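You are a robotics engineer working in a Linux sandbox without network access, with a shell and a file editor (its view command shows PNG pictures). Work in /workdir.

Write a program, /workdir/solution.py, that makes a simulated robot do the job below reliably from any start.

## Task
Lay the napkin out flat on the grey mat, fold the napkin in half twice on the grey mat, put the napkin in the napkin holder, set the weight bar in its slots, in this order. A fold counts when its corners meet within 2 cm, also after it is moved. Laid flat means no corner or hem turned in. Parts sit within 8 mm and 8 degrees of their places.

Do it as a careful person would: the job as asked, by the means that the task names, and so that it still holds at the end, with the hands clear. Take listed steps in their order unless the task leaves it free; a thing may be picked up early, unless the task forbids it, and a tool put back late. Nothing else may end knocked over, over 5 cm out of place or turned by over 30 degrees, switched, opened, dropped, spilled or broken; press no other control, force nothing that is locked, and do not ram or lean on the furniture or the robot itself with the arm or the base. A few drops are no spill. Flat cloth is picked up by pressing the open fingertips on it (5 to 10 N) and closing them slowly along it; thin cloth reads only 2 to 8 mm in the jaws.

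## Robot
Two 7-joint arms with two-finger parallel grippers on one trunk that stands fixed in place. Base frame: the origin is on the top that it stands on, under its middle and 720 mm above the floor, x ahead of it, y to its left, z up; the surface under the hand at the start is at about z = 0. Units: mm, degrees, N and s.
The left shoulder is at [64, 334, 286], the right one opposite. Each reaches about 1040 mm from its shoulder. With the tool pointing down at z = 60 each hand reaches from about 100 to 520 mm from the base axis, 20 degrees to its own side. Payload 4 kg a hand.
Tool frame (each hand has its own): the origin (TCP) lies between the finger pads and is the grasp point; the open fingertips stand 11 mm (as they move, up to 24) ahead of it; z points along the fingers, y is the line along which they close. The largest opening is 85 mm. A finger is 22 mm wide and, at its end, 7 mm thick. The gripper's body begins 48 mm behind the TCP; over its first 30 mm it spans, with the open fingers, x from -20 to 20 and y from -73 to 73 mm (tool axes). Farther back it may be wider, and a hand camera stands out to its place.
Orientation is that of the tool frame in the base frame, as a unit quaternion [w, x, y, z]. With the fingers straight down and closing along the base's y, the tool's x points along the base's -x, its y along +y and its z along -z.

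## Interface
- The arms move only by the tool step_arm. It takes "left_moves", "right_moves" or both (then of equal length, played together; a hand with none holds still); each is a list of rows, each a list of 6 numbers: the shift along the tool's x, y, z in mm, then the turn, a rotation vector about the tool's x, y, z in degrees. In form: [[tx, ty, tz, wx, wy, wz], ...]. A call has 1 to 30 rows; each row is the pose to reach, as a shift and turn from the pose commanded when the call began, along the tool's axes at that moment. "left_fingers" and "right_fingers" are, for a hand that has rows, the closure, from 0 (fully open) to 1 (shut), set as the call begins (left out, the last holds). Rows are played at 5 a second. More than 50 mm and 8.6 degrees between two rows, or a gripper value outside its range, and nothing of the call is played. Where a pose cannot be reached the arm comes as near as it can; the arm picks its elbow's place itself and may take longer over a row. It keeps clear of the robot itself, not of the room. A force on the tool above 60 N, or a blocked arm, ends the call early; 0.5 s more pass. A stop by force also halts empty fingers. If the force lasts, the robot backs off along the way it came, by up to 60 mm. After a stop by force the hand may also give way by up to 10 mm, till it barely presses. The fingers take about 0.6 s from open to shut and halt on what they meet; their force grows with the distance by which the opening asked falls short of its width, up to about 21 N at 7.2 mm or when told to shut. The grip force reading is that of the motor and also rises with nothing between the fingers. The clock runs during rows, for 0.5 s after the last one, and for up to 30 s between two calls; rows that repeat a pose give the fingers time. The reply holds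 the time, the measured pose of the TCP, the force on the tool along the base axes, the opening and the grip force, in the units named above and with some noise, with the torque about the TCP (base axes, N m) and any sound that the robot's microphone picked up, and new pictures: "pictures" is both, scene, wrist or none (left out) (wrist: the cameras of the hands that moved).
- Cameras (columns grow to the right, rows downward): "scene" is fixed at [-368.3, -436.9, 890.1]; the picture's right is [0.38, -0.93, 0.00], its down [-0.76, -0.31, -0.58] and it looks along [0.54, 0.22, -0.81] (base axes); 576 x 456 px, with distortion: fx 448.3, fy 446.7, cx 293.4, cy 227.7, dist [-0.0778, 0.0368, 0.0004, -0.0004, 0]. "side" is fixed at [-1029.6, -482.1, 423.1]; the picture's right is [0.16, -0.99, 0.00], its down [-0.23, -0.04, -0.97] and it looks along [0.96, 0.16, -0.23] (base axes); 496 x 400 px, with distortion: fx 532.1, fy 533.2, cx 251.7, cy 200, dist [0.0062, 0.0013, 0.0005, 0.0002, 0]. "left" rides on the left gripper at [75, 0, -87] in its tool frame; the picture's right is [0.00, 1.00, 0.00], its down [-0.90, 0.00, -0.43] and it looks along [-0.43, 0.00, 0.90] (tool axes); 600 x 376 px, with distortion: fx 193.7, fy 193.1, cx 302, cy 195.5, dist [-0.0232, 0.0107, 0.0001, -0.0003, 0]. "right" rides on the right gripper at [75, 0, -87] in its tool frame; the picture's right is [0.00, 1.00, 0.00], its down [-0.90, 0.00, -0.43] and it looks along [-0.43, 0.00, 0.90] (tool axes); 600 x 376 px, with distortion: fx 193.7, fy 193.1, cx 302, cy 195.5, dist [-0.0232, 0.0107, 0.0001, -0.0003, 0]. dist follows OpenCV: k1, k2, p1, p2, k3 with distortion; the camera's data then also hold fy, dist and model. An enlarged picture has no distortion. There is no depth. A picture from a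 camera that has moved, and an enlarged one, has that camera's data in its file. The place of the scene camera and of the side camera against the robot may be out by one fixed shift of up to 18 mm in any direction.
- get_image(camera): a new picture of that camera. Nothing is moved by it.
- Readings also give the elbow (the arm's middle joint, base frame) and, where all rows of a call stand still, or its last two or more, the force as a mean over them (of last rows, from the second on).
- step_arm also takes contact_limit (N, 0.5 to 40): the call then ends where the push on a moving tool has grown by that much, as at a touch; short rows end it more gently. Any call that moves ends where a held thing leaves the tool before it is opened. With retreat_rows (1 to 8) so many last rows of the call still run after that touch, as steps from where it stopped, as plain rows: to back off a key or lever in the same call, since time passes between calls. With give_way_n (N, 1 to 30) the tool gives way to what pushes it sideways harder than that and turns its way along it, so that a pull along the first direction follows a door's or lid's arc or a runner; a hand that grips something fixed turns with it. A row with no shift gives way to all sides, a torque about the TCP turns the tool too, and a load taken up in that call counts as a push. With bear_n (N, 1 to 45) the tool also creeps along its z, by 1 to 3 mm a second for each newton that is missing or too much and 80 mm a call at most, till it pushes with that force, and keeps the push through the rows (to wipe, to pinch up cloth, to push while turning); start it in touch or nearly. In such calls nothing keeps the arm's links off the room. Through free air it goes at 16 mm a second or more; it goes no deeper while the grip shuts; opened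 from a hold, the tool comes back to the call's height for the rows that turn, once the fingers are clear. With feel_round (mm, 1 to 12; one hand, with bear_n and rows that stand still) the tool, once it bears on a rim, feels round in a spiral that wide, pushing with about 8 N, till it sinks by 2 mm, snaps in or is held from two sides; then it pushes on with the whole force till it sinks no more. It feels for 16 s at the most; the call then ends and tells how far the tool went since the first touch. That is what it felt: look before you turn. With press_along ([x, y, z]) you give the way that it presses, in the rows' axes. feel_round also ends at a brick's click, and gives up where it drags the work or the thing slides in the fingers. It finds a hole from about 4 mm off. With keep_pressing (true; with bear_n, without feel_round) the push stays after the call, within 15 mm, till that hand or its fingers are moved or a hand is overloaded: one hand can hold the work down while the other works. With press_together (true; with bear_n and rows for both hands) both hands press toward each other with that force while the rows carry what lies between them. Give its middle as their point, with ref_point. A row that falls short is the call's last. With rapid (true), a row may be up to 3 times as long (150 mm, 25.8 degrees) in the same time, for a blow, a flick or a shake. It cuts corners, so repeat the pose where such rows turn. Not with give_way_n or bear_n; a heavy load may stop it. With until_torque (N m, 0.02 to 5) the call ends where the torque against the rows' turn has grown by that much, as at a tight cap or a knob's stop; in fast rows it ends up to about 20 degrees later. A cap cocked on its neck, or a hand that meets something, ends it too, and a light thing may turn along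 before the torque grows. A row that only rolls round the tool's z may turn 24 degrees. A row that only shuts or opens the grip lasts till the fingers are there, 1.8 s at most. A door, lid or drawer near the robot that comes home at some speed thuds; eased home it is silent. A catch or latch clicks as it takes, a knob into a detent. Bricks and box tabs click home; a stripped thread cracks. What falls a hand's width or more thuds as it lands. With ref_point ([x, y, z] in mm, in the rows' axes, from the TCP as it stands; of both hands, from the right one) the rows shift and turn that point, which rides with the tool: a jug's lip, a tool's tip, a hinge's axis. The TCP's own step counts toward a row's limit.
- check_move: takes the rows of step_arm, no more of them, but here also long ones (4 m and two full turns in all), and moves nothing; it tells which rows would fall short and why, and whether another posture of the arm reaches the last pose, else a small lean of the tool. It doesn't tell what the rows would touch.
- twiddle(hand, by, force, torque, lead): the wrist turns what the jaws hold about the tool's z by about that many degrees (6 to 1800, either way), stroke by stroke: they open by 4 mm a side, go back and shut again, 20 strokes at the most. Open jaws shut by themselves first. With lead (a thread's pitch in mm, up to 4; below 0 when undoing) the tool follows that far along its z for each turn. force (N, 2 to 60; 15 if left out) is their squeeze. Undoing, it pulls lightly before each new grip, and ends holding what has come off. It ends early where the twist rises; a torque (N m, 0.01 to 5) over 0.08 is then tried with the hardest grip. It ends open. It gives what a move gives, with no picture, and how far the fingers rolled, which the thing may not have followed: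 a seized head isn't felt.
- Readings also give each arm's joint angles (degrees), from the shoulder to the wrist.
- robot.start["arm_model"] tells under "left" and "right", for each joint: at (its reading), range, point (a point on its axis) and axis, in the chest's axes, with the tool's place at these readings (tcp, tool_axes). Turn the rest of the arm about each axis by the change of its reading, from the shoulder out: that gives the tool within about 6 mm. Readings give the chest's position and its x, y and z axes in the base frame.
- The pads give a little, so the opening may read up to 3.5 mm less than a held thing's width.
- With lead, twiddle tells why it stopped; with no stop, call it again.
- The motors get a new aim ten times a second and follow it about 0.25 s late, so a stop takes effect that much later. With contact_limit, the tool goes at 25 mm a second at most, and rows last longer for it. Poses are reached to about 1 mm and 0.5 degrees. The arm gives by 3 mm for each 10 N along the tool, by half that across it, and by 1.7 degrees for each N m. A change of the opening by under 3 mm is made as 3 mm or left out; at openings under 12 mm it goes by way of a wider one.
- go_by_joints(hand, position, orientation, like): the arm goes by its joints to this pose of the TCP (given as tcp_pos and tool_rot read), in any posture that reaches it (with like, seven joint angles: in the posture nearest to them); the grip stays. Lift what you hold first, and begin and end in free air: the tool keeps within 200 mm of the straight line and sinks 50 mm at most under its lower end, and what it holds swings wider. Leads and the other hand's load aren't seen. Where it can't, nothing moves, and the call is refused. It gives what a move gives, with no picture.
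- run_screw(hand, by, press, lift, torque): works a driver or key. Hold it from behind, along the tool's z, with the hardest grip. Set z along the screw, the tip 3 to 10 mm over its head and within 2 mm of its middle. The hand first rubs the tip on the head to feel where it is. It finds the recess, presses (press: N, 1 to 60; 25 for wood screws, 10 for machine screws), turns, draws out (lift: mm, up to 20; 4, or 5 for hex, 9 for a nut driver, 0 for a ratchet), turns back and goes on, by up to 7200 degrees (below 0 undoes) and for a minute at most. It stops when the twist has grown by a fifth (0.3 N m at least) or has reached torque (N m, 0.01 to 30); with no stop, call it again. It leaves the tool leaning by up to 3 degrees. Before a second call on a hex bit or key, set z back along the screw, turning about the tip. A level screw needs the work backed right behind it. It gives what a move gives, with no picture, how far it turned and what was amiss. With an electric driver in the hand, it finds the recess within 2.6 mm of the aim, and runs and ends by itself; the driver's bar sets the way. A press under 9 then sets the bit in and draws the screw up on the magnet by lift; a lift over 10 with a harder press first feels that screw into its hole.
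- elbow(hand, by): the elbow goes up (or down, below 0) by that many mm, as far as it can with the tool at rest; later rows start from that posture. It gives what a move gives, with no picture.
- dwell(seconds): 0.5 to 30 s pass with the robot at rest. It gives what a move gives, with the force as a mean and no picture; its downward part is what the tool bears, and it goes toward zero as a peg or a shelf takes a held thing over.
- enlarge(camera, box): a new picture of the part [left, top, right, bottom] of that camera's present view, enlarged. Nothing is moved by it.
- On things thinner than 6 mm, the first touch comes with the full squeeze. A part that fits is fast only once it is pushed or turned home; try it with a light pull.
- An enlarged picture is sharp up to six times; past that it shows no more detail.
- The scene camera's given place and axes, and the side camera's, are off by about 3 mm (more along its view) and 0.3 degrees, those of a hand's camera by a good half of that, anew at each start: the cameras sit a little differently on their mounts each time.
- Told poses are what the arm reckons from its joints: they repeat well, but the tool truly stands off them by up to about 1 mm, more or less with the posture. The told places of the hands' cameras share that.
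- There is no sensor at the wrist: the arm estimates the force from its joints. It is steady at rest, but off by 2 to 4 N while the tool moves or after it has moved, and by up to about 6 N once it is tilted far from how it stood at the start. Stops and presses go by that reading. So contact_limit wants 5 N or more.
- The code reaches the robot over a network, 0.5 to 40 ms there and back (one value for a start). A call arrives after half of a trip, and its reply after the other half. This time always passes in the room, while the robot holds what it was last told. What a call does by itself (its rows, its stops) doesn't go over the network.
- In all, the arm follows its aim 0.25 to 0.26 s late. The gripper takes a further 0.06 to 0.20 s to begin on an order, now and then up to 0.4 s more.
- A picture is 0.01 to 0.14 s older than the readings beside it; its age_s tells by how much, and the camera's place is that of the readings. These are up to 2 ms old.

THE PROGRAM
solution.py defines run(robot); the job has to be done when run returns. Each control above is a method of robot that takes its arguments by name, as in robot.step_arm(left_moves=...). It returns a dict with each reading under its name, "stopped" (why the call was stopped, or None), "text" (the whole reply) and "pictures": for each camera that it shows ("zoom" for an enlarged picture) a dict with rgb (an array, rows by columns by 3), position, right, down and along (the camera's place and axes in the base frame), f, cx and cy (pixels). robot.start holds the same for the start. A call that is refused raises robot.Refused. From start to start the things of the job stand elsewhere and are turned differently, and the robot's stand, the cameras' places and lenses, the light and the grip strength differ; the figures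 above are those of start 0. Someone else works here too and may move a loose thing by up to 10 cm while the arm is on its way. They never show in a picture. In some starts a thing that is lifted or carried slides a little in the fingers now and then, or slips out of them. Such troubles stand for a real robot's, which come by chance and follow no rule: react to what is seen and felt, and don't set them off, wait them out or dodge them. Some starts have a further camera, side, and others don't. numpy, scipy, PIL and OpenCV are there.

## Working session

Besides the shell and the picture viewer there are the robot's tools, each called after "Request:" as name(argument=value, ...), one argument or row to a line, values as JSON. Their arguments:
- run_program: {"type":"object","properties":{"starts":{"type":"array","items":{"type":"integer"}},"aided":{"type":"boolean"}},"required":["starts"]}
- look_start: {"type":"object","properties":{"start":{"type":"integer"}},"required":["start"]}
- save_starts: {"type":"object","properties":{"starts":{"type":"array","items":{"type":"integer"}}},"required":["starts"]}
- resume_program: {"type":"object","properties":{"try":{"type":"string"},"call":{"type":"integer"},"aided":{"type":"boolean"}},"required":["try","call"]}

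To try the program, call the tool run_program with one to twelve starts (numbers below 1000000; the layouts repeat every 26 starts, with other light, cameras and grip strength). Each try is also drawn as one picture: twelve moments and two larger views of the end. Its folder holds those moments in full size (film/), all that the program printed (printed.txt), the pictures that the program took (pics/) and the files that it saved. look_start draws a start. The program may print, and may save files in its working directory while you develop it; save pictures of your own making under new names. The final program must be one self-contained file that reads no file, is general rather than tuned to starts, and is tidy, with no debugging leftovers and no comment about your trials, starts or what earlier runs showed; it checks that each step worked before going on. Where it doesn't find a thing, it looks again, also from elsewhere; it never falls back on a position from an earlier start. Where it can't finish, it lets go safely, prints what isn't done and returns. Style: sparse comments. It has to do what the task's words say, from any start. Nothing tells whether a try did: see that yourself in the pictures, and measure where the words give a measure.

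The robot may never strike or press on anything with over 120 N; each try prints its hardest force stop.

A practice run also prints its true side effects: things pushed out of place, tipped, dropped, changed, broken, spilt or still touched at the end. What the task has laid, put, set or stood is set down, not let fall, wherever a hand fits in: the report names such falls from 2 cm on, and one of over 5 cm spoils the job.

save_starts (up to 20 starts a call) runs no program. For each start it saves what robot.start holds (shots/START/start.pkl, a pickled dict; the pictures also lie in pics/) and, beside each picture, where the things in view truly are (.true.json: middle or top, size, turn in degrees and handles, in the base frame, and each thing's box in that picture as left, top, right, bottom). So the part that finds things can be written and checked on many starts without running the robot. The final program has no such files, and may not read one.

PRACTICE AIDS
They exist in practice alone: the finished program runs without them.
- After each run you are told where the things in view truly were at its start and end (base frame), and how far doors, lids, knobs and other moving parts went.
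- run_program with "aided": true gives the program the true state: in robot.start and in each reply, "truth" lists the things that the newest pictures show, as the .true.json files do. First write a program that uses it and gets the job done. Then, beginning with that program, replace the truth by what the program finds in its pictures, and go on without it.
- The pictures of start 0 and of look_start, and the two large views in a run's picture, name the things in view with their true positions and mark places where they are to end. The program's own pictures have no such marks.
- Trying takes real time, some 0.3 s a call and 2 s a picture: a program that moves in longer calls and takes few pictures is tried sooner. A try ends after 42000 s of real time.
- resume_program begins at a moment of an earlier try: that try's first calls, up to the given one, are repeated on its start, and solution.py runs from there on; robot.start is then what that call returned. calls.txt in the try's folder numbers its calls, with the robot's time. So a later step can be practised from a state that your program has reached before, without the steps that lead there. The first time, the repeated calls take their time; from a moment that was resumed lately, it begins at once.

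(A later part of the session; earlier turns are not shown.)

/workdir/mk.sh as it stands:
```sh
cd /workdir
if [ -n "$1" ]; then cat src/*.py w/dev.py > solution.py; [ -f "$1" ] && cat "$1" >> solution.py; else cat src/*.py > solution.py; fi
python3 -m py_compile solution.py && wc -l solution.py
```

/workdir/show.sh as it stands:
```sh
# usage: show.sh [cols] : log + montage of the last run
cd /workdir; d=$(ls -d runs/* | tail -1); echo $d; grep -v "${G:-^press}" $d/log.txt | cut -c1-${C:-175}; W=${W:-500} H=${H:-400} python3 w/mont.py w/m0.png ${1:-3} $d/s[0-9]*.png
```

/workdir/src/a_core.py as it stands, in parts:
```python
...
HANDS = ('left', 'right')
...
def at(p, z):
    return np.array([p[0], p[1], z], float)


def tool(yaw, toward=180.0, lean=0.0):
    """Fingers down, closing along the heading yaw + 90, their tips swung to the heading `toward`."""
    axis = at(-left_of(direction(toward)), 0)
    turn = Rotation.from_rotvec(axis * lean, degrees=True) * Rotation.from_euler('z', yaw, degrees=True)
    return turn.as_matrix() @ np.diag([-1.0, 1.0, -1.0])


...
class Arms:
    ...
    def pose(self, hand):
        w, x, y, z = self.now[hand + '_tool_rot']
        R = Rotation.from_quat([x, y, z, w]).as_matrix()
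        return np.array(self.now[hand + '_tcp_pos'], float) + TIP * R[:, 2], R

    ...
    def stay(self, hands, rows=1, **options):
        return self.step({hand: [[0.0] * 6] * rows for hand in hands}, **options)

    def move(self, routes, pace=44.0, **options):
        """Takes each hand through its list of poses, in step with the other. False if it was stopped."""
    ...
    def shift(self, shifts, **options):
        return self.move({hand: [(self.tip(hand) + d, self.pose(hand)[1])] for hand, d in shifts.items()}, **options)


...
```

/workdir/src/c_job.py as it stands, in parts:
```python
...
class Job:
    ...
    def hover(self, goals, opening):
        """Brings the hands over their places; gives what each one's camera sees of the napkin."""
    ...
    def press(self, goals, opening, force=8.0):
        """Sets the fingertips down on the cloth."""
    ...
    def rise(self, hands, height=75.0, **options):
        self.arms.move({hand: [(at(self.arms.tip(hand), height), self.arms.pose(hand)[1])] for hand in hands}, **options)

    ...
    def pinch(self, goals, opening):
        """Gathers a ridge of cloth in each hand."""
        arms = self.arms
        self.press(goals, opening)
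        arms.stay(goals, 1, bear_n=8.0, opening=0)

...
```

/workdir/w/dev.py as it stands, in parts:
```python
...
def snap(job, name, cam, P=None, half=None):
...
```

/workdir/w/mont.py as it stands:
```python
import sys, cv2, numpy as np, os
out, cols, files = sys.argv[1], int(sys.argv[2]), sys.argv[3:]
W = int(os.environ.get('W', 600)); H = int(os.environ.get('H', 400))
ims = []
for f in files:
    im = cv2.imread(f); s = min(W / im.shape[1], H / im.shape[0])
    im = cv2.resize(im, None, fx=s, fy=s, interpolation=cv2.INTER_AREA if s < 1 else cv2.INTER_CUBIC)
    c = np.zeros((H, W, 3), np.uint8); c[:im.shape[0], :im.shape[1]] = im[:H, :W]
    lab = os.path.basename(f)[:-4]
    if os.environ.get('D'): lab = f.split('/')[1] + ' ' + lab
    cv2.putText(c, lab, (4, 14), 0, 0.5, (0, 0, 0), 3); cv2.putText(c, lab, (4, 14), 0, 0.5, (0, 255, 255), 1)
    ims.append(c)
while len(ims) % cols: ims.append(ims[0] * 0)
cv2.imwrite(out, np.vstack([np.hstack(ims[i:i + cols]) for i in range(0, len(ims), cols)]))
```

```bash
cd /workdir; cat runs/038_start12/log.txt | cut -c1-200; tail -5 runs/038_start12/calls.txt | cut -c1-200; cat runs/040_start12/log.txt | cut -c1-200; tail -22 runs/040_start12/calls.txt | cut -c1-120; cat w/e2.py | head -50
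```

```text
run:24           t103.4 r4 l[240,99,200] F[1,2,0] w85.2 r[399,-280,200] F[0,2,1] w85.2 | [[224,96,2],[220,-277,1],[225,-286,1],[225,94,1]] 0.52 15.0
hover:9          t105.9 r8 l[234,67,74] F[0,0,1] w66.4 r[396,63,76] F[1,1,-1] w66.4 | [[224,96,2],[220,-277,1],[225,-286,1],[225,94,1]] 0.52 15.0
press:4          t107.5 r11 l[236,66,-2] F[1,0,2] w66.4 r[395,61,-3] F[1,-1,1] w66.4 | [[224,96,2],[220,-277,1],[225,-286,1],[225,94,1]] 0.52 15.0
press:2          t108.4 r15 l[236,67,-5] F[1,2,1] w66.4 r[395,62,-6] F[-1,-2,6] w66.8 | [[224,96,2],[220,-277,1],[225,-286,1],[225,94,1]] 0.52 15.0
press:2          t109.3 r19 l[236,67,-6] F[0,2,9] w67.6 r[395,62,-6] F[0,-1,7] w67.2 | [[223,96,2],[220,-277,1],[225,-286,1],[225,93,1]] 0.52 15.0
run:1            t112.9 r50 l[237,66,2] F[3,1,7] w3.2 r[394,63,2] F[-1,0,8] w8.0 | [[227,67,4],[202,-232,1],[206,-241,1],[230,66,1]] 0.44 32.0
run:3            t114.1 r62 l[236,52,44] F[0,2,1] w3.2 r[394,46,44] F[1,1,0] w2.8 | [[225,52,47],[202,-232,1],[206,-241,1],[228,52,44]] 0.41 75.0
71 114.1 s step_arm
72 114.1 s get_image
73 114.2 s enlarge
74 114.2 s get_image
75 114.2 s enlarge
survey:1         t60.5 r2 l[330,131,387] F[-1,1,0] w85.2 r[421,-559,269] F[0,0,-1] w84.8 | [[48,83,1],[54,-284,1],[423,-286,1],[426,91,2]] 0.99 8.0
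   SEEN area 0.977 corners [[50, 80], [56, -284], [419, -282], [420, 91]] len [365.0, 363.0, 374.0, 371.0] square [[44, 84], [46, -285], [421, -286], [423, 92]]
hover:12         t63.7 r11 l[411,83,75] F[0,2,2] w36.4 r[408,-277,75] F[0,-1,0] w36.0 | [[48,83,1],[54,-284,1],[423,-286,1],[426,91,2]] 0.99 8.0
   CORNER [423.  92.] ([425.2, 92.0], -174, -88)
   CORNER [ 421. -286.] ([425.8, -287.8], 88, 176)
press:3          t65.0 r14 l[413,84,2] F[0,2,1] w36.4 r[414,-279,1] F[0,1,0] w36.0 | [[48,83,1],[54,-284,1],[423,-286,1],[426,91,2]] 0.99 8.0
press:2          t65.9 r16 l[413,83,-1] F[0,4,6] w36.8 r[414,-279,0] F[0,-1,8] w36.4 | [[48,83,1],[54,-284,1],[423,-286,1],[426,91,2]] 0.99 8.0
pinch:1          t67.0 r19 l[413,82,1] F[-1,2,9] w2.0 r[414,-279,1] F[-1,1,9] w1.6 | [[67,89,1],[66,-283,1],[412,-284,0],[413,88,0]] 0.96 15.0
run:3            t68.3 r25 l[402,84,38] F[0,2,0] w2.0 r[403,-279,39] F[-2,0,0] w1.6 | [[67,89,1],[66,-283,1],[402,-284,38],[403,89,37]] 0.91 53.0
run:11           t71.0 r35 l[436,66,372] F[1,2,0] w2.0 r[435,-290,372] F[-1,0,0] w1.6 | [[452,75,25],[465,-292,28],[435,-296,371],[436,71,371]] 0.11 385.0
run:15           t75.3 r51 l[171,66,139] F[0,1,2] w2.0 r[171,-292,140] F[-2,1,0] w1.6 | [[412,74,1],[403,-298,1],[170,-296,140],[171,71,138]] 0.66 153.0
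run:6            t77.1 r58 l[290,67,109] F[-2,1,0] w2.0 r[290,-291,110] F[-3,-1,-1] w1.6 | [[412,74,1],[403,-298,1],[289,-295,109],[291,72,109]] 0.52 124.0
   CORNER [405.  76.] ([410.5, 75.4], 178, -92)
   CORNER [ 405. -300.] ([413.9, -298.5], 91, 174)
run:7            t79.8 r71 l[379,67,13] F[0,-1,2] w2.0 r[382,-289,12] F[-1,0,0] w1.6 | [[414,74,1],[405,-297,1],[381,-294,11],[380,73,12]] 0.5 27.0
run:1            t81.2 r75 l[379,67,13] F[0,-1,2] w60.0 r[382,-289,12] F[-1,0,0] w60.0 | [[414,74,1],[405,-298,1],[389,-293,11],[400,73,3]] 0.51 15.0
run:3            t82.4 r76 l[379,67,78] F[0,0,0] w60.0 r[382,-289,77] F[-1,-1,2] w60.0 | [[414,74,1],[405,-298,1],[389,-293,11],[400,73,3]] 0.51 15.0
survey:12        t85.4 r79 l[330,131,388] F[-2,1,0] w85.2 r[422,-561,268] F[-2,-1,-1] w85.2 | [[414,74,1],[405,-298,1],[389,-293,11],[400,73,3]] 0.51 15.0
   SEEN area 0.492 corners [[226, 73], [220, -299], [406, -287], [412, 72]] len [372.0, 186.0, 359.0, 186.0] square [[229, 78], [218, -308], [407, -293], [410, 76]]
37 65.0 s step_arm
38 65.9 s step_arm
39 67.0 s step_arm
40 67.0 s get_image
41 67.0 s enlarge
42 68.3 s step_arm
43 71.0 s step_arm
44 71.0 s get_image
45 71.1 s enlarge
46 75.3 s step_arm
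47 77.1 s step_arm
48 79.8 s step_arm
49 79.8 s get_image
50 79.8 s enlarge
51 81.2 s step_arm
52 82.4 s step_arm
53 82.4 s get_image
54 82.5 s enlarge
55 82.5 s get_image
56 82.5 s enlarge
57 85.4 s step_arm
58 85.4 s enlarge

def trial(self,w,lean,force,ins):
    a=self.arms; C=np.array(nap(a.now)['own_corners'])[:,:2]
    mids={'left':(C[0]+C[3])/2,'right':(C[1]+C[2])/2}
    e=unit(mids['left']-mids['right'])
    goals={h:(mids[h]-s*ins*e+[dx,0],tool(90,270,lean*(s<0))) for h,s in zip(HANDS,(1,-1)) for dx in [np.random.uniform(-8,8)]}
    log('TRIAL',w,lean,force,ins)
    self.press(goals,w,force)
    z={h:a.tip(h)[2] for h in HANDS}
    a.stay(HANDS,1,bear_n=force,opening=0); w0=[a.width(h) for h in HANDS]
    for h in HANDS: snap(self,'shut_%d_%d_%s'%(w,lean,h),h,a.tip(h),35)
    a.shift({h:(0,0,30) for h in HANDS},pace=20)
    a.shift({h:(0,0,30) for h in HANDS},pace=20); w1=[a.width(h) for h in HANDS]
    log('RESULT',w,lean,force,ins,w0,w1)
    a.move({h:[(at(a.tip(h),touch_height(goals[h][1],0)+3),goals[h][1])] for h in HANDS},pace=20)
    a.stay(HANDS,2,bear_n=5)
    a.stay(HANDS,1,bear_n=5,opening=w)
    self.rise(HANDS,50)
def run(robot):
    job=Job(robot)
    job.arms.stay(HANDS,1)
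    for w,lean in((50,22),(65,22),(85,22),(40,22),(50,22),(65,22)):
        trial(job,w,lean,8,35)
    job.survey()
```

```bash
cd /workdir && cp w/e1.py w/f1.py && cat > w/e1.py <<'EOF'
def run(robot):
    job=Job(robot); arms=job.arms
    xs={'left':(236,214),'right':(394,372)}
    def both(*stations):
        return {h:[((xs[h][0]+(xs[h][1]-xs[h][0])*k,y,z),tool(0 if h=='left' else 180,90,lean)) for k,y,z,lean in stations] for h in HANDS}
    arms.move(both((0.1,20,80,0),(0.4,-60,105,5),(0.8,-130,75,15)),pace=28)
    snap(job,'mid','side',(300,-120,40),150)
    arms.move(both((1,-175,22,28)),pace=25)
    snap(job,'down','side',(300,-170,20),110)
    snap(job,'down','scene',(300,-170,20),130)
    arms.stay(HANDS,1,opening=25)
    snap(job,'open','scene',(300,-170,20),130)
    arms.move(both((1,-200,50,25),(1,-200,90,15)),pace=25)
    snap(job,'up','scene',(300,-170,20),130)
    snap(job,'up','right',(380,-200,10),90)
EOF
sh mk.sh w/e1.py
```

```text
574 solution.py
```

Request:
resume_program(
  try="038_start12",
  call=71,
  aided=true,
)

```text
start 12: the program ran to its end; ended at 122 s after 13 calls; force stops 0; side effects: none; picture: runs/041_start12/film.png
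truly, at the start (base frame, mm): napkin middle [193.0, -150.0, 11.0], its own corners [[129.0, 37.0, 1.0], [25.0, -216.0, 1.0], [153.0, -303.0, 2.0], [294.0, -48.0, 3.0]], 53% lying open; grey mat top [182.0, -180.0, 0.0], turned -90.0 degrees; napkin holder top [100.0, -580.0, 4.0], turned -90.0 degrees; weight bar middle [278.0, -510.0, 17.0], turned 93.0 degrees; napkin holder middle [100.0, -580.0, 21.0], turned -90.0 degrees
truly, at the end (base frame, mm): napkin middle [293.0, -150.0, 4.0], its own corners [[204.0, -190.0, 8.0], [204.0, -243.0, 1.0], [208.0, -250.0, 1.0], [209.0, -179.0, 6.0]], 26% lying open; grey mat top [182.0, -180.0, 0.0], turned -90.0 degrees; napkin holder top [100.0, -580.0, 4.0], turned -90.0 degrees; weight bar middle [278.0, -510.0, 17.0], turned 93.0 degrees; napkin holder middle [100.0, -580.0, 21.0], turned -90.0 degrees; fittings case leaflet middle [404.0, -480.0, -172.0], turned -90.0 degrees
```

```bash
cd /workdir && sh show.sh 3
```

```text
runs/041_start12
run:9            t117.2 r24 l[219,-130,76] F[1,1,2] w3.2 r[377,-129,74] F[0,1,2] w2.8 | [[209,-130,78],[203,-238,1],[207,-247,1],[211,-130,76]] 0.27 105.0
run:3            t118.6 r34 l[214,-175,21] F[2,2,1] w3.2 r[372,-174,22] F[-2,2,0] w2.8 | [[204,-176,24],[204,-242,1],[208,-250,1],[206,-175,22]] 0.26 48.0
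run:1            t120.6 r44 l[214,-175,22] F[2,1,0] w25.2 r[372,-175,22] F[-1,2,0] w24.8 | [[209,-175,28],[204,-242,1],[208,-250,1],[213,-169,17]] 0.26 44.0
run:4            t121.9 r50 l[215,-200,91] F[0,0,3] w25.2 r[371,-201,90] F[-1,-1,-1] w24.8 | [[204,-190,8],[204,-243,1],[208,-250,1],[209,-179,6]] 0.26 29.0
```

View /workdir/w/m0.png

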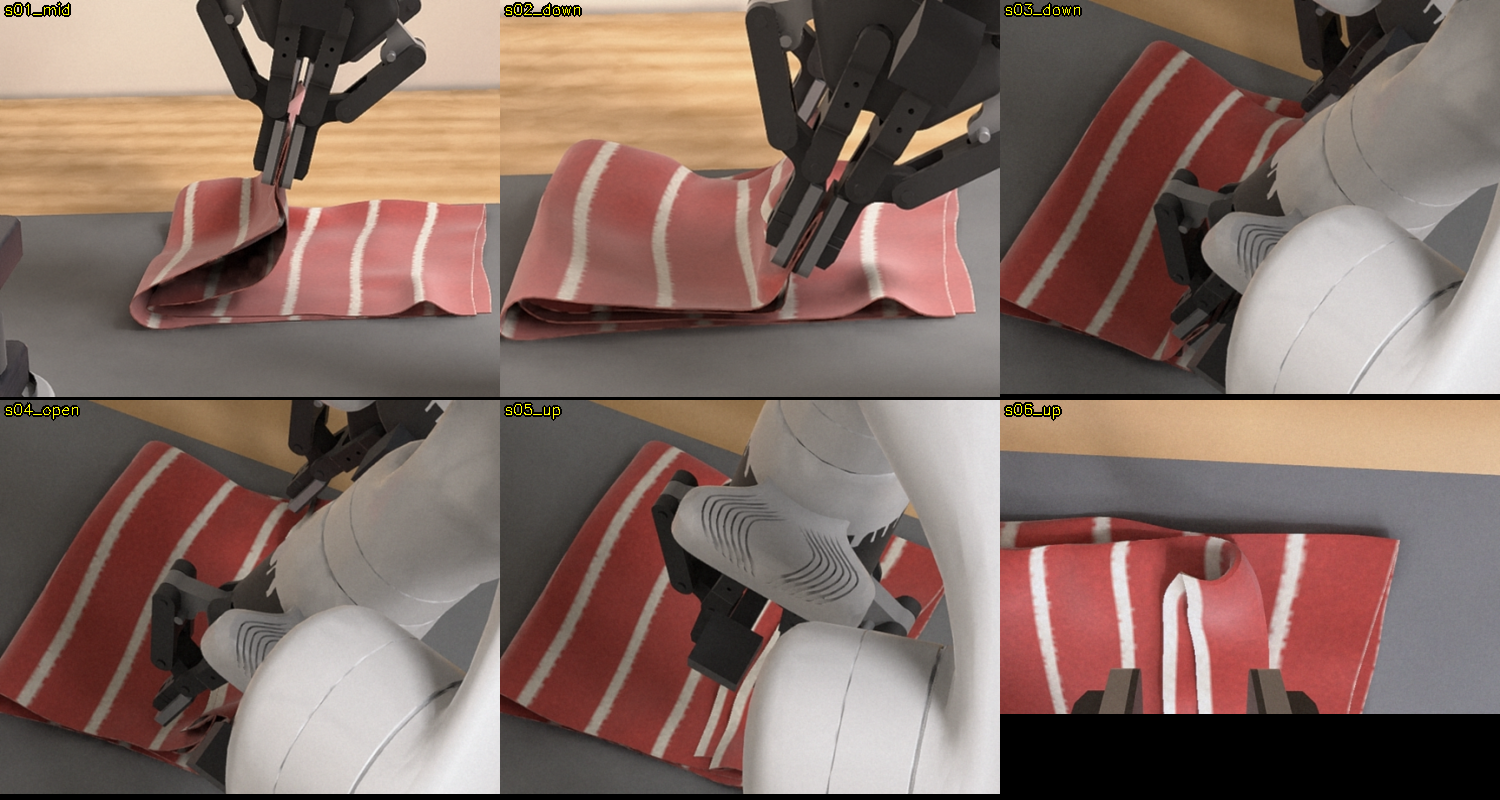

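```bash
cd /workdir; tail -3 runs/041_start12/calls.txt; cat > w/e1.py <<'EOF'
def run(robot):
    job=Job(robot); arms=job.arms
    xs={'left':217,'right':368}
    def both(*stations):
        return {h:[((xs[h],y,z),tool(0 if h=='left' else 180,90,lean)) for y,z,lean in stations] for h in HANDS}
    arms.move(both((-165,50,0)),opening=0)
    arms.move(both((-165,8,0)),pace=20)
    snap(job,'start','side',(300,-190,20),90)
    arms.move(both((-200,8,0)),pace=10)
    snap(job,'mid','side',(300,-190,20),90)
    arms.move(both((-235,8,0)),pace=10)
    snap(job,'mid','side',(300,-190,20),90)
    arms.move(both((-250,30,0),(-250,90,0)),pace=20)
    snap(job,'up','side',(300,-190,20),90)
    snap(job,'up','right',(380,-230,10),90)
    snap(job,'up','left',(220,-230,10),90)
EOF
sh mk.sh w/e1.py
```

```text
82 121.9 s enlarge
83 122.0 s get_image
84 122.0 s enlarge
575 solution.py
```

Request:
resume_program(
  try="041_start12",
  call=84,
  aided=true,
)

```text
start 12: the program ran to its end; ended at 130 s after 14 calls; force stops 0; side effects: none; picture: runs/042_start12/film.png
truly, at the start (base frame, mm): napkin middle [193.0, -150.0, 11.0], its own corners [[129.0, 37.0, 1.0], [25.0, -216.0, 1.0], [153.0, -303.0, 2.0], [294.0, -48.0, 3.0]], 53% lying open; grey mat top [182.0, -180.0, 0.0], turned -90.0 degrees; napkin holder top [100.0, -580.0, 4.0], turned -90.0 degrees; weight bar middle [278.0, -510.0, 17.0], turned 93.0 degrees; napkin holder middle [100.0, -580.0, 21.0], turned -90.0 degrees
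truly, at the end (base frame, mm): napkin middle [292.0, -157.0, 4.0], its own corners [[210.0, -242.0, 18.0], [203.0, -247.0, 3.0], [207.0, -251.0, 1.0], [211.0, -231.0, 20.0]], 26% lying open; grey mat top [182.0, -180.0, 0.0], turned -90.0 degrees; napkin holder top [100.0, -580.0, 4.0], turned -90.0 degrees; weight bar middle [278.0, -510.0, 17.0], turned 93.0 degrees; napkin holder middle [100.0, -580.0, 21.0], turned -90.0 degrees; fittings case leaflet middle [404.0, -480.0, -172.0], turned -90.0 degrees
```

```bash
cd /workdir && sh show.sh 3
```

```text
runs/042_start12
run:2            t123.9 r49 l[216,-165,49] F[1,2,-1] w0.0 r[368,-165,50] F[-1,-2,0] w0.0 | [[204,-190,8],[204,-243,1],[208,-250,1],[209,-179,6]] 0.26 29.0
run:3            t125.1 r52 l[216,-165,7] F[0,0,1] w0.0 r[368,-165,7] F[0,0,0] w0.0 | [[204,-190,8],[204,-243,1],[208,-250,1],[209,-179,6]] 0.26 24.0
run:4            t127.2 r61 l[218,-200,8] F[0,2,2] w0.0 r[368,-199,9] F[-1,2,0] w0.0 | [[205,-202,5],[205,-246,3],[208,-251,1],[211,-179,11]] 0.26 27.0
run:4            t128.6 r68 l[217,-235,9] F[0,2,0] w0.0 r[367,-235,8] F[1,0,0] w0.0 | [[212,-223,10],[203,-247,3],[207,-251,1],[215,-220,31]] 0.26 31.0
run:5            t130.1 r73 l[217,-250,90] F[0,2,1] w0.0 r[369,-250,91] F[2,1,-1] w0.0 | [[210,-242,18],[203,-247,3],[207,-251,1],[211,-231,20]] 0.26 23.0
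```

View /workdir/w/m0.png

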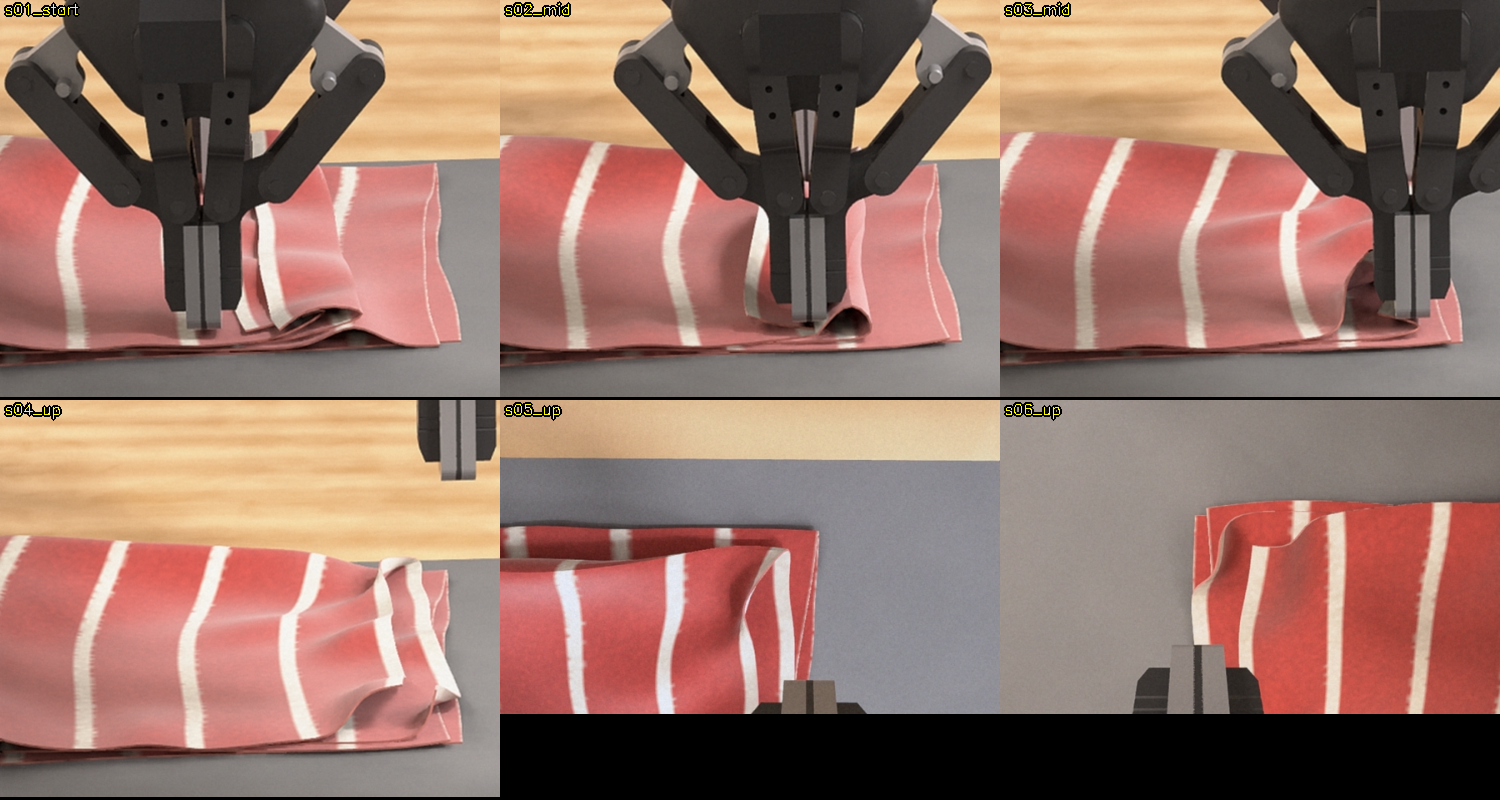

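```bash
cd /workdir; W=750 H=600 python3 w/mont.py w/m0.png 2 runs/042_start12/s04_up.png runs/042_start12/s03_mid.png runs/042_start12/s05_up.png runs/042_start12/s06_up.png
```

```text
(no output)
```

View /workdir/w/m0.png

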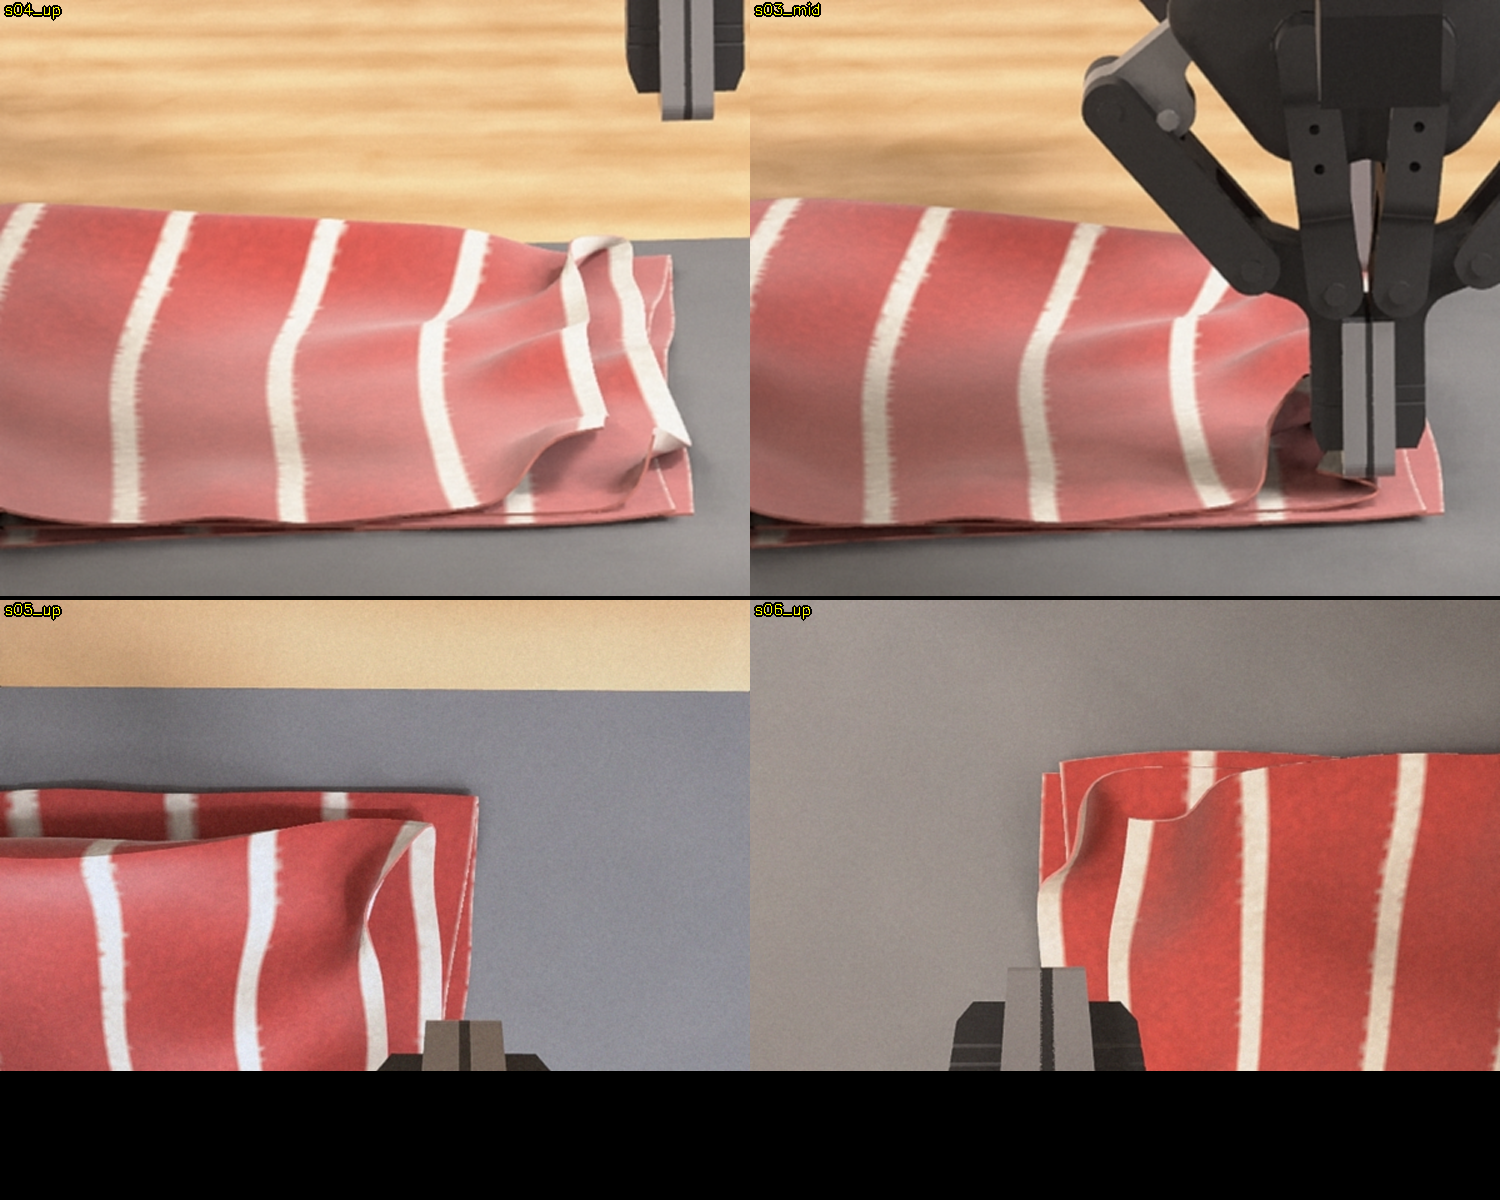

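```bash
cd /workdir && ls runs/040_start12/*.png; W=750 H=470 python3 w/mont.py w/m0.png 2 runs/040_start12/s*grip.png runs/040_start12/s*down.png runs/040_start12/s*up.png
```

```text
runs/040_start12/film.png
runs/040_start12/s01_survey.png
runs/040_start12/s02_corner.png
runs/040_start12/s03_corner.png
runs/040_start12/s04_grip.png
runs/040_start12/s05_hang.png
runs/040_start12/s06_corner.png
runs/040_start12/s07_corner.png
runs/040_start12/s08_down.png
runs/040_start12/s09_up.png
runs/040_start12/s10_up.png
runs/040_start12/s11_survey.png
```

View /workdir/w/m0.png

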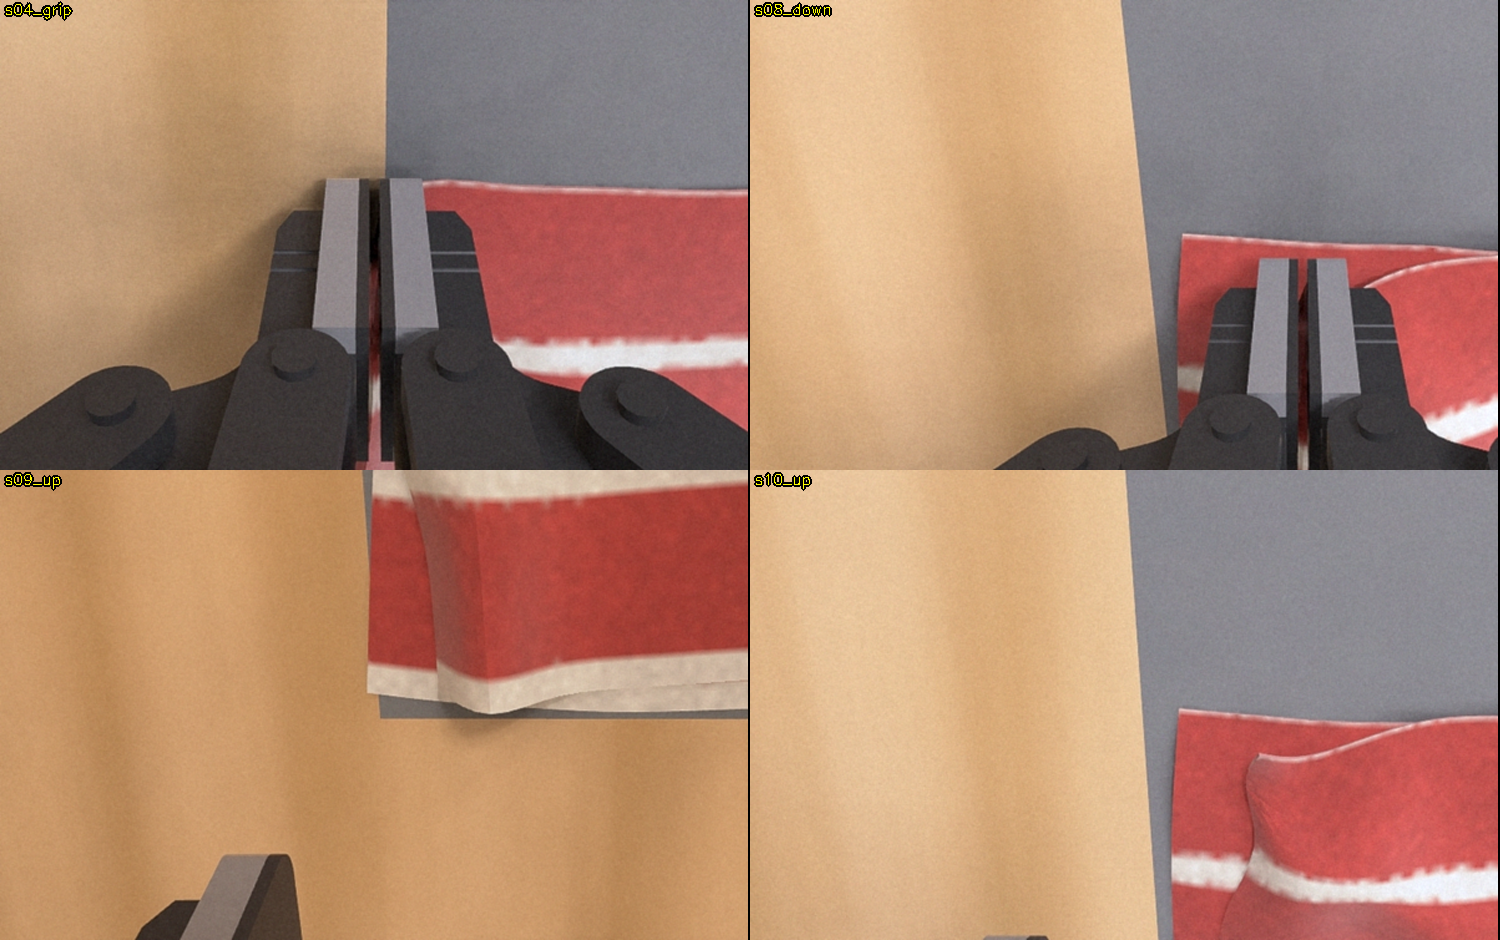

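```bash
cd /workdir && cat > w/e1.py <<'EOF'
def run(robot):
    job=Job(robot); arms=job.arms
    sides={'left':1,'right':-1}
    F={'left':np.array([413.,74]),'right':np.array([405.,-298])}
    Z={'left':22,'right':30}
    arms.move({h:[(at(F[h]+np.array([dx,-sides[h]*7]),z),tool(90)) for dx,z in ((-60,60),(-28,Z[h]))] for h in HANDS},pace=22)
    arms.stay(HANDS,1,opening=60)
    arms.shift({h:(0,0,45) for h in HANDS},pace=25)
    snap(job,'up','left',at(F['left'],5),60); snap(job,'up','right',at(F['right'],5),60)
    job.hover({h:(F[h]+np.array([-20,-sides[h]*7]),tool(90)) for h in HANDS},0)
    job.press({h:(F[h]+np.array([-20,-sides[h]*7]),tool(90)) for h in HANDS},0)
    job.rise(HANDS)
    snap(job,'iron','left',at(F['left'],5),60); snap(job,'iron','right',at(F['right'],5),60)
EOF
sh mk.sh w/e1.py
```

```text
572 solution.py
```

Request:
resume_program(
  try="040_start12",
  call=47,
  aided=true,
)

```text
start 12: the program ran to its end; ended at 87 s after 15 calls; force stops 0; side effects: none; picture: runs/043_start12/film.png
truly, at the start (base frame, mm): napkin middle [193.0, -150.0, 11.0], its own corners [[129.0, 37.0, 1.0], [25.0, -216.0, 1.0], [153.0, -303.0, 2.0], [294.0, -48.0, 3.0]], 53% lying open; grey mat top [182.0, -180.0, 0.0], turned -90.0 degrees; napkin holder top [100.0, -580.0, 4.0], turned -90.0 degrees; weight bar middle [278.0, -510.0, 17.0], turned 93.0 degrees; napkin holder middle [100.0, -580.0, 21.0], turned -90.0 degrees
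truly, at the end (base frame, mm): napkin middle [320.0, -112.0, 2.0], its own corners [[414.0, 75.0, 1.0], [405.0, -298.0, 1.0], [392.0, -303.0, 5.0], [417.0, 71.0, 1.0]], 51% lying open; grey mat top [182.0, -180.0, 0.0], turned -90.0 degrees; napkin holder top [100.0, -580.0, 4.0], turned -90.0 degrees; weight bar middle [278.0, -510.0, 17.0], turned 93.0 degrees; plate rack leaflet middle [404.0, 120.0, -172.0], turned -90.0 degrees; fittings case leaflet middle [404.0, -480.0, -172.0], turned -90.0 degrees; napkin holder middle [100.0, -580.0, 21.0], turned -90.0 degrees
```

```bash
cd /workdir && W=600 H=380 G=xxx sh show.sh 2
```

```text
runs/043_start12
run:7            t79.8 r72 l[384,69,23] F[0,-1,2] w2.0 r[376,-290,30] F[0,0,0] w1.6 | [[414,74,1],[403,-298,1],[375,-295,29],[384,74,22]] 0.49 44.0
run:1            t81.1 r75 l[384,69,23] F[0,-1,2] w60.0 r[377,-290,30] F[0,0,0] w60.0 | [[414,74,1],[405,-298,1],[392,-300,9],[411,72,2]] 0.51 17.0
run:2            t82.0 r75 l[384,68,68] F[1,1,-2] w60.0 r[376,-291,75] F[-1,-1,1] w60.0 | [[414,74,1],[405,-298,1],[392,-300,9],[411,72,2]] 0.51 17.0
hover:1          t83.3 r79 l[393,66,76] F[0,0,0] w0.0 r[385,-291,75] F[-1,-1,1] w0.0 | [[414,74,1],[405,-298,1],[392,-300,9],[411,72,2]] 0.51 17.0
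press:4          t84.9 r82 l[393,67,2] F[-1,1,6] w0.0 r[385,-291,2] F[0,0,1] w0.0 | [[414,74,0],[406,-298,1],[393,-303,1],[419,70,1]] 0.51 17.0
press:2          t85.8 r86 l[394,67,2] F[-2,2,7] w0.0 r[385,-291,2] F[-2,-1,8] w0.0 | [[414,74,0],[406,-298,0],[393,-303,1],[419,70,1]] 0.51 17.0
rise:2           t86.7 r89 l[392,67,72] F[2,-1,1] w0.0 r[385,-291,72] F[0,1,-2] w0.0 | [[414,75,1],[405,-298,1],[392,-303,5],[417,71,1]] 0.51 17.0
```

View /workdir/w/m0.png

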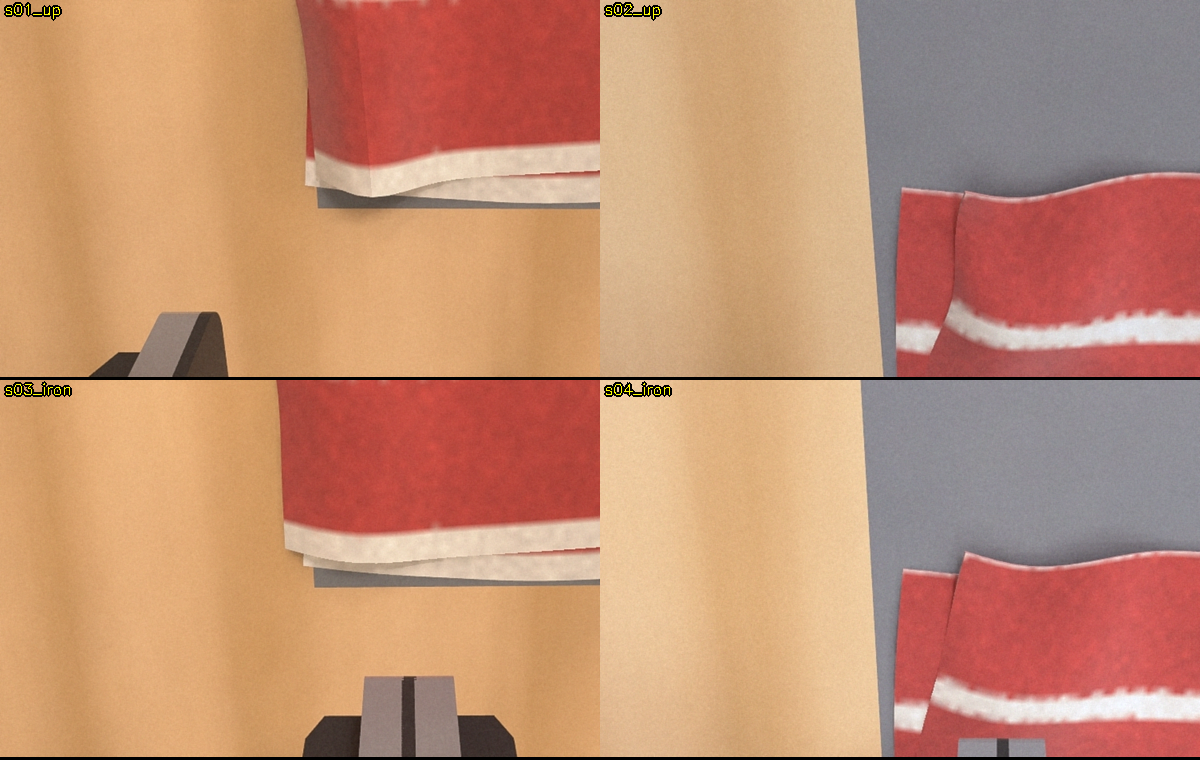

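```bash
cd /workdir; cat > w/e1.py <<'EOF'
def run(robot):
    job=Job(robot); arms=job.arms
    sides={'left':1,'right':-1}
    F={'left':np.array([413.,74]),'right':np.array([405.,-298])}
    arms.move({h:[(at(F[h]+np.array([dx,-sides[h]*7]),z),tool(90)) for dx,z in ((-60,55),(-25,20))] for h in HANDS},pace=22)
    arms.stay(HANDS,1,opening=66)
    arms.shift({h:(0,0,45) for h in HANDS},pace=25)
    c=F['right']
    goal={'right':(c+np.array([5-33,11]),tool(90,180,2))}
    job.press(goal,66)
    arms.stay(goal,1,bear_n=8.0,opening=40)
    arms.move({'right':[(arms.pose('right')[0]+[0,0,60],tool(90)),((385,-350,60),tool(179.9,90,45))]},opening=36)
    snap(job,'hump','right',(380,-298,10),70)
    snap(job,'hump','scene',(330,-298,10),130)
EOF
sh mk.sh w/e1.py
```

```text
573 solution.py
```

Request:
resume_program(
  try="040_start12",
  call=47,
  aided=true,
)

```text
start 12: the program ran to its end; ended at 86 s after 11 calls; force stops 0; side effects: none; picture: runs/044_start12/film.png
truly, at the start (base frame, mm): napkin middle [193.0, -150.0, 11.0], its own corners [[129.0, 37.0, 1.0], [25.0, -216.0, 1.0], [153.0, -303.0, 2.0], [294.0, -48.0, 3.0]], 53% lying open; grey mat top [182.0, -180.0, 0.0], turned -90.0 degrees; napkin holder top [100.0, -580.0, 4.0], turned -90.0 degrees; weight bar middle [278.0, -510.0, 17.0], turned 93.0 degrees; napkin holder middle [100.0, -580.0, 21.0], turned -90.0 degrees
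truly, at the end (base frame, mm): napkin middle [325.0, -112.0, 2.0], its own corners [[415.0, 75.0, 1.0], [417.0, -293.0, 1.0], [403.0, -297.0, 9.0], [412.0, 73.0, 2.0]], 51% lying open; grey mat top [182.0, -180.0, 0.0], turned -90.0 degrees; napkin holder top [100.0, -580.0, 4.0], turned -90.0 degrees; weight bar middle [278.0, -510.0, 17.0], turned 93.0 degrees; plate rack leaflet middle [404.0, 120.0, -172.0], turned -90.0 degrees; fittings case leaflet middle [404.0, -480.0, -172.0], turned -90.0 degrees; napkin holder middle [100.0, -580.0, 21.0], turned -90.0 degrees
```

```bash
cd /workdir && W=750 H=500 G=xxx sh show.sh 2
```

```text
runs/044_start12
run:7            t79.2 r16 l[388,68,21] F[-1,0,1] w2.0 r[379,-291,20] F[0,0,0] w1.6 | [[417,75,1],[403,-298,1],[378,-296,19],[389,73,20]] 0.49 35.0
run:1            t80.5 r20 l[389,68,21] F[-1,0,1] w66.0 r[379,-291,20] F[0,0,0] w66.0 | [[417,75,1],[405,-298,1],[389,-298,9],[412,72,2]] 0.51 16.0
run:2            t81.5 r21 l[388,68,66] F[1,0,0] w66.0 r[379,-290,65] F[-1,-1,-2] w66.0 | [[417,75,1],[405,-298,1],[389,-298,9],[412,72,2]] 0.51 16.0
press:3          t82.6 r22 l[389,68,66] F[2,0,0] w66.0 r[377,-287,-4] F[-1,0,1] w66.0 | [[417,75,1],[405,-298,1],[389,-298,9],[412,72,2]] 0.51 16.0
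press:2          t83.5 r25 l[388,68,66] F[2,0,0] w66.0 r[378,-287,-6] F[-1,-2,6] w66.4 | [[417,75,1],[405,-298,1],[389,-298,10],[412,72,2]] 0.51 16.0
run:1            t84.7 r28 l[388,68,66] F[2,0,0] w66.0 r[378,-287,-1] F[1,1,12] w42.0 | [[415,75,1],[394,-296,1],[398,-298,19],[412,73,2]] 0.5 20.0
run:15           t85.5 r31 l[389,68,66] F[1,0,0] w66.0 r[377,-287,47] F[-1,-1,0] w34.8 | [[415,75,1],[417,-293,1],[403,-297,9],[412,73,2]] 0.51 16.0 STOP stopped in row 2 (rig
```

View /workdir/w/m0.png

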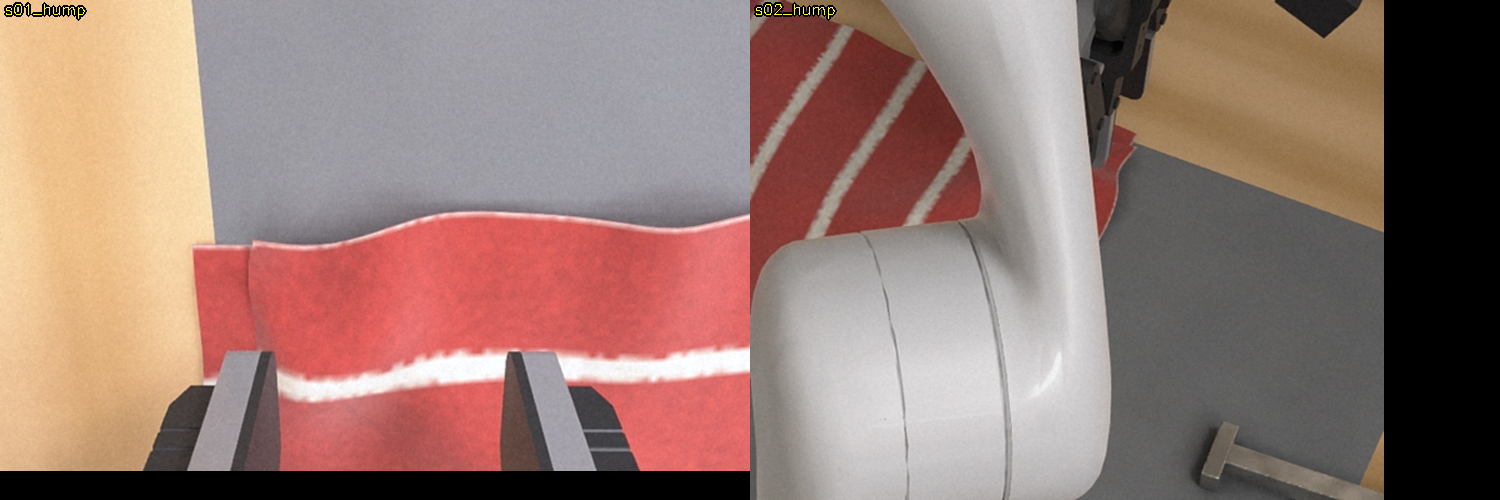

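```bash
cd /workdir; cat > w/e1.py <<'EOF'
def run(robot):
    job=Job(robot); arms=job.arms
    sides={'left':1,'right':-1}
    F={'left':np.array([413.,74]),'right':np.array([405.,-298])}
    path=lambda *st:{h:[(at(F[h]+np.array([dx,-sides[h]*7]),z),tool(90)) for dx,z in st] for h in HANDS}
    arms.move(path((-70,50),(-31,18)),pace=22)
    arms.stay(HANDS,1,opening=85)
    arms.move(path((-55,15),(-55,-6),(25,-6),(45,10),(30,60)),pace=16)
    snap(job,'swept','left',at(F['left'],5),60); snap(job,'swept','right',at(F['right'],5),60)
    c=F['right']
    goal={'right':(c+np.array([5-33,11]),tool(90,180,2))}
    job.hover(goal,66)
    job.pinch(goal,66)
    arms.stay(goal,1,opening=60)
    arms.move({'right':[(arms.pose('right')[0]+[0,0,60],tool(90)),((385,-350,60),tool(179.9,90,45))]})
    snap(job,'hump','right',(380,-298,10),70)
    snap(job,'hump','scene',(330,-298,10),130)
EOF
sh mk.sh w/e1.py
```

```text
576 solution.py
```

Request:
resume_program(
  try="040_start12",
  call=47,
  aided=true,
)

```text
start 12: the program ran to its end; ended at 99 s after 17 calls; force stops 0; side effects: none; picture: runs/045_start12/film.png
truly, at the start (base frame, mm): napkin middle [193.0, -150.0, 11.0], its own corners [[129.0, 37.0, 1.0], [25.0, -216.0, 1.0], [153.0, -303.0, 2.0], [294.0, -48.0, 3.0]], 53% lying open; grey mat top [182.0, -180.0, 0.0], turned -90.0 degrees; napkin holder top [100.0, -580.0, 4.0], turned -90.0 degrees; weight bar middle [278.0, -510.0, 17.0], turned 93.0 degrees; napkin holder middle [100.0, -580.0, 21.0], turned -90.0 degrees
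truly, at the end (base frame, mm): napkin middle [329.0, -118.0, 2.0], its own corners [[412.0, 75.0, 1.0], [405.0, -295.0, 1.0], [405.0, -294.0, 12.0], [407.0, 72.0, 2.0]], 49% lying open; grey mat top [182.0, -180.0, 0.0], turned -90.0 degrees; napkin holder top [100.0, -580.0, 4.0], turned -90.0 degrees; weight bar middle [278.0, -510.0, 17.0], turned 93.0 degrees; plate rack leaflet middle [404.0, 120.0, -172.0], turned -90.0 degrees; fittings case leaflet middle [404.0, -480.0, -172.0], turned -90.0 degrees; napkin holder middle [100.0, -580.0, 21.0], turned -90.0 degrees
```

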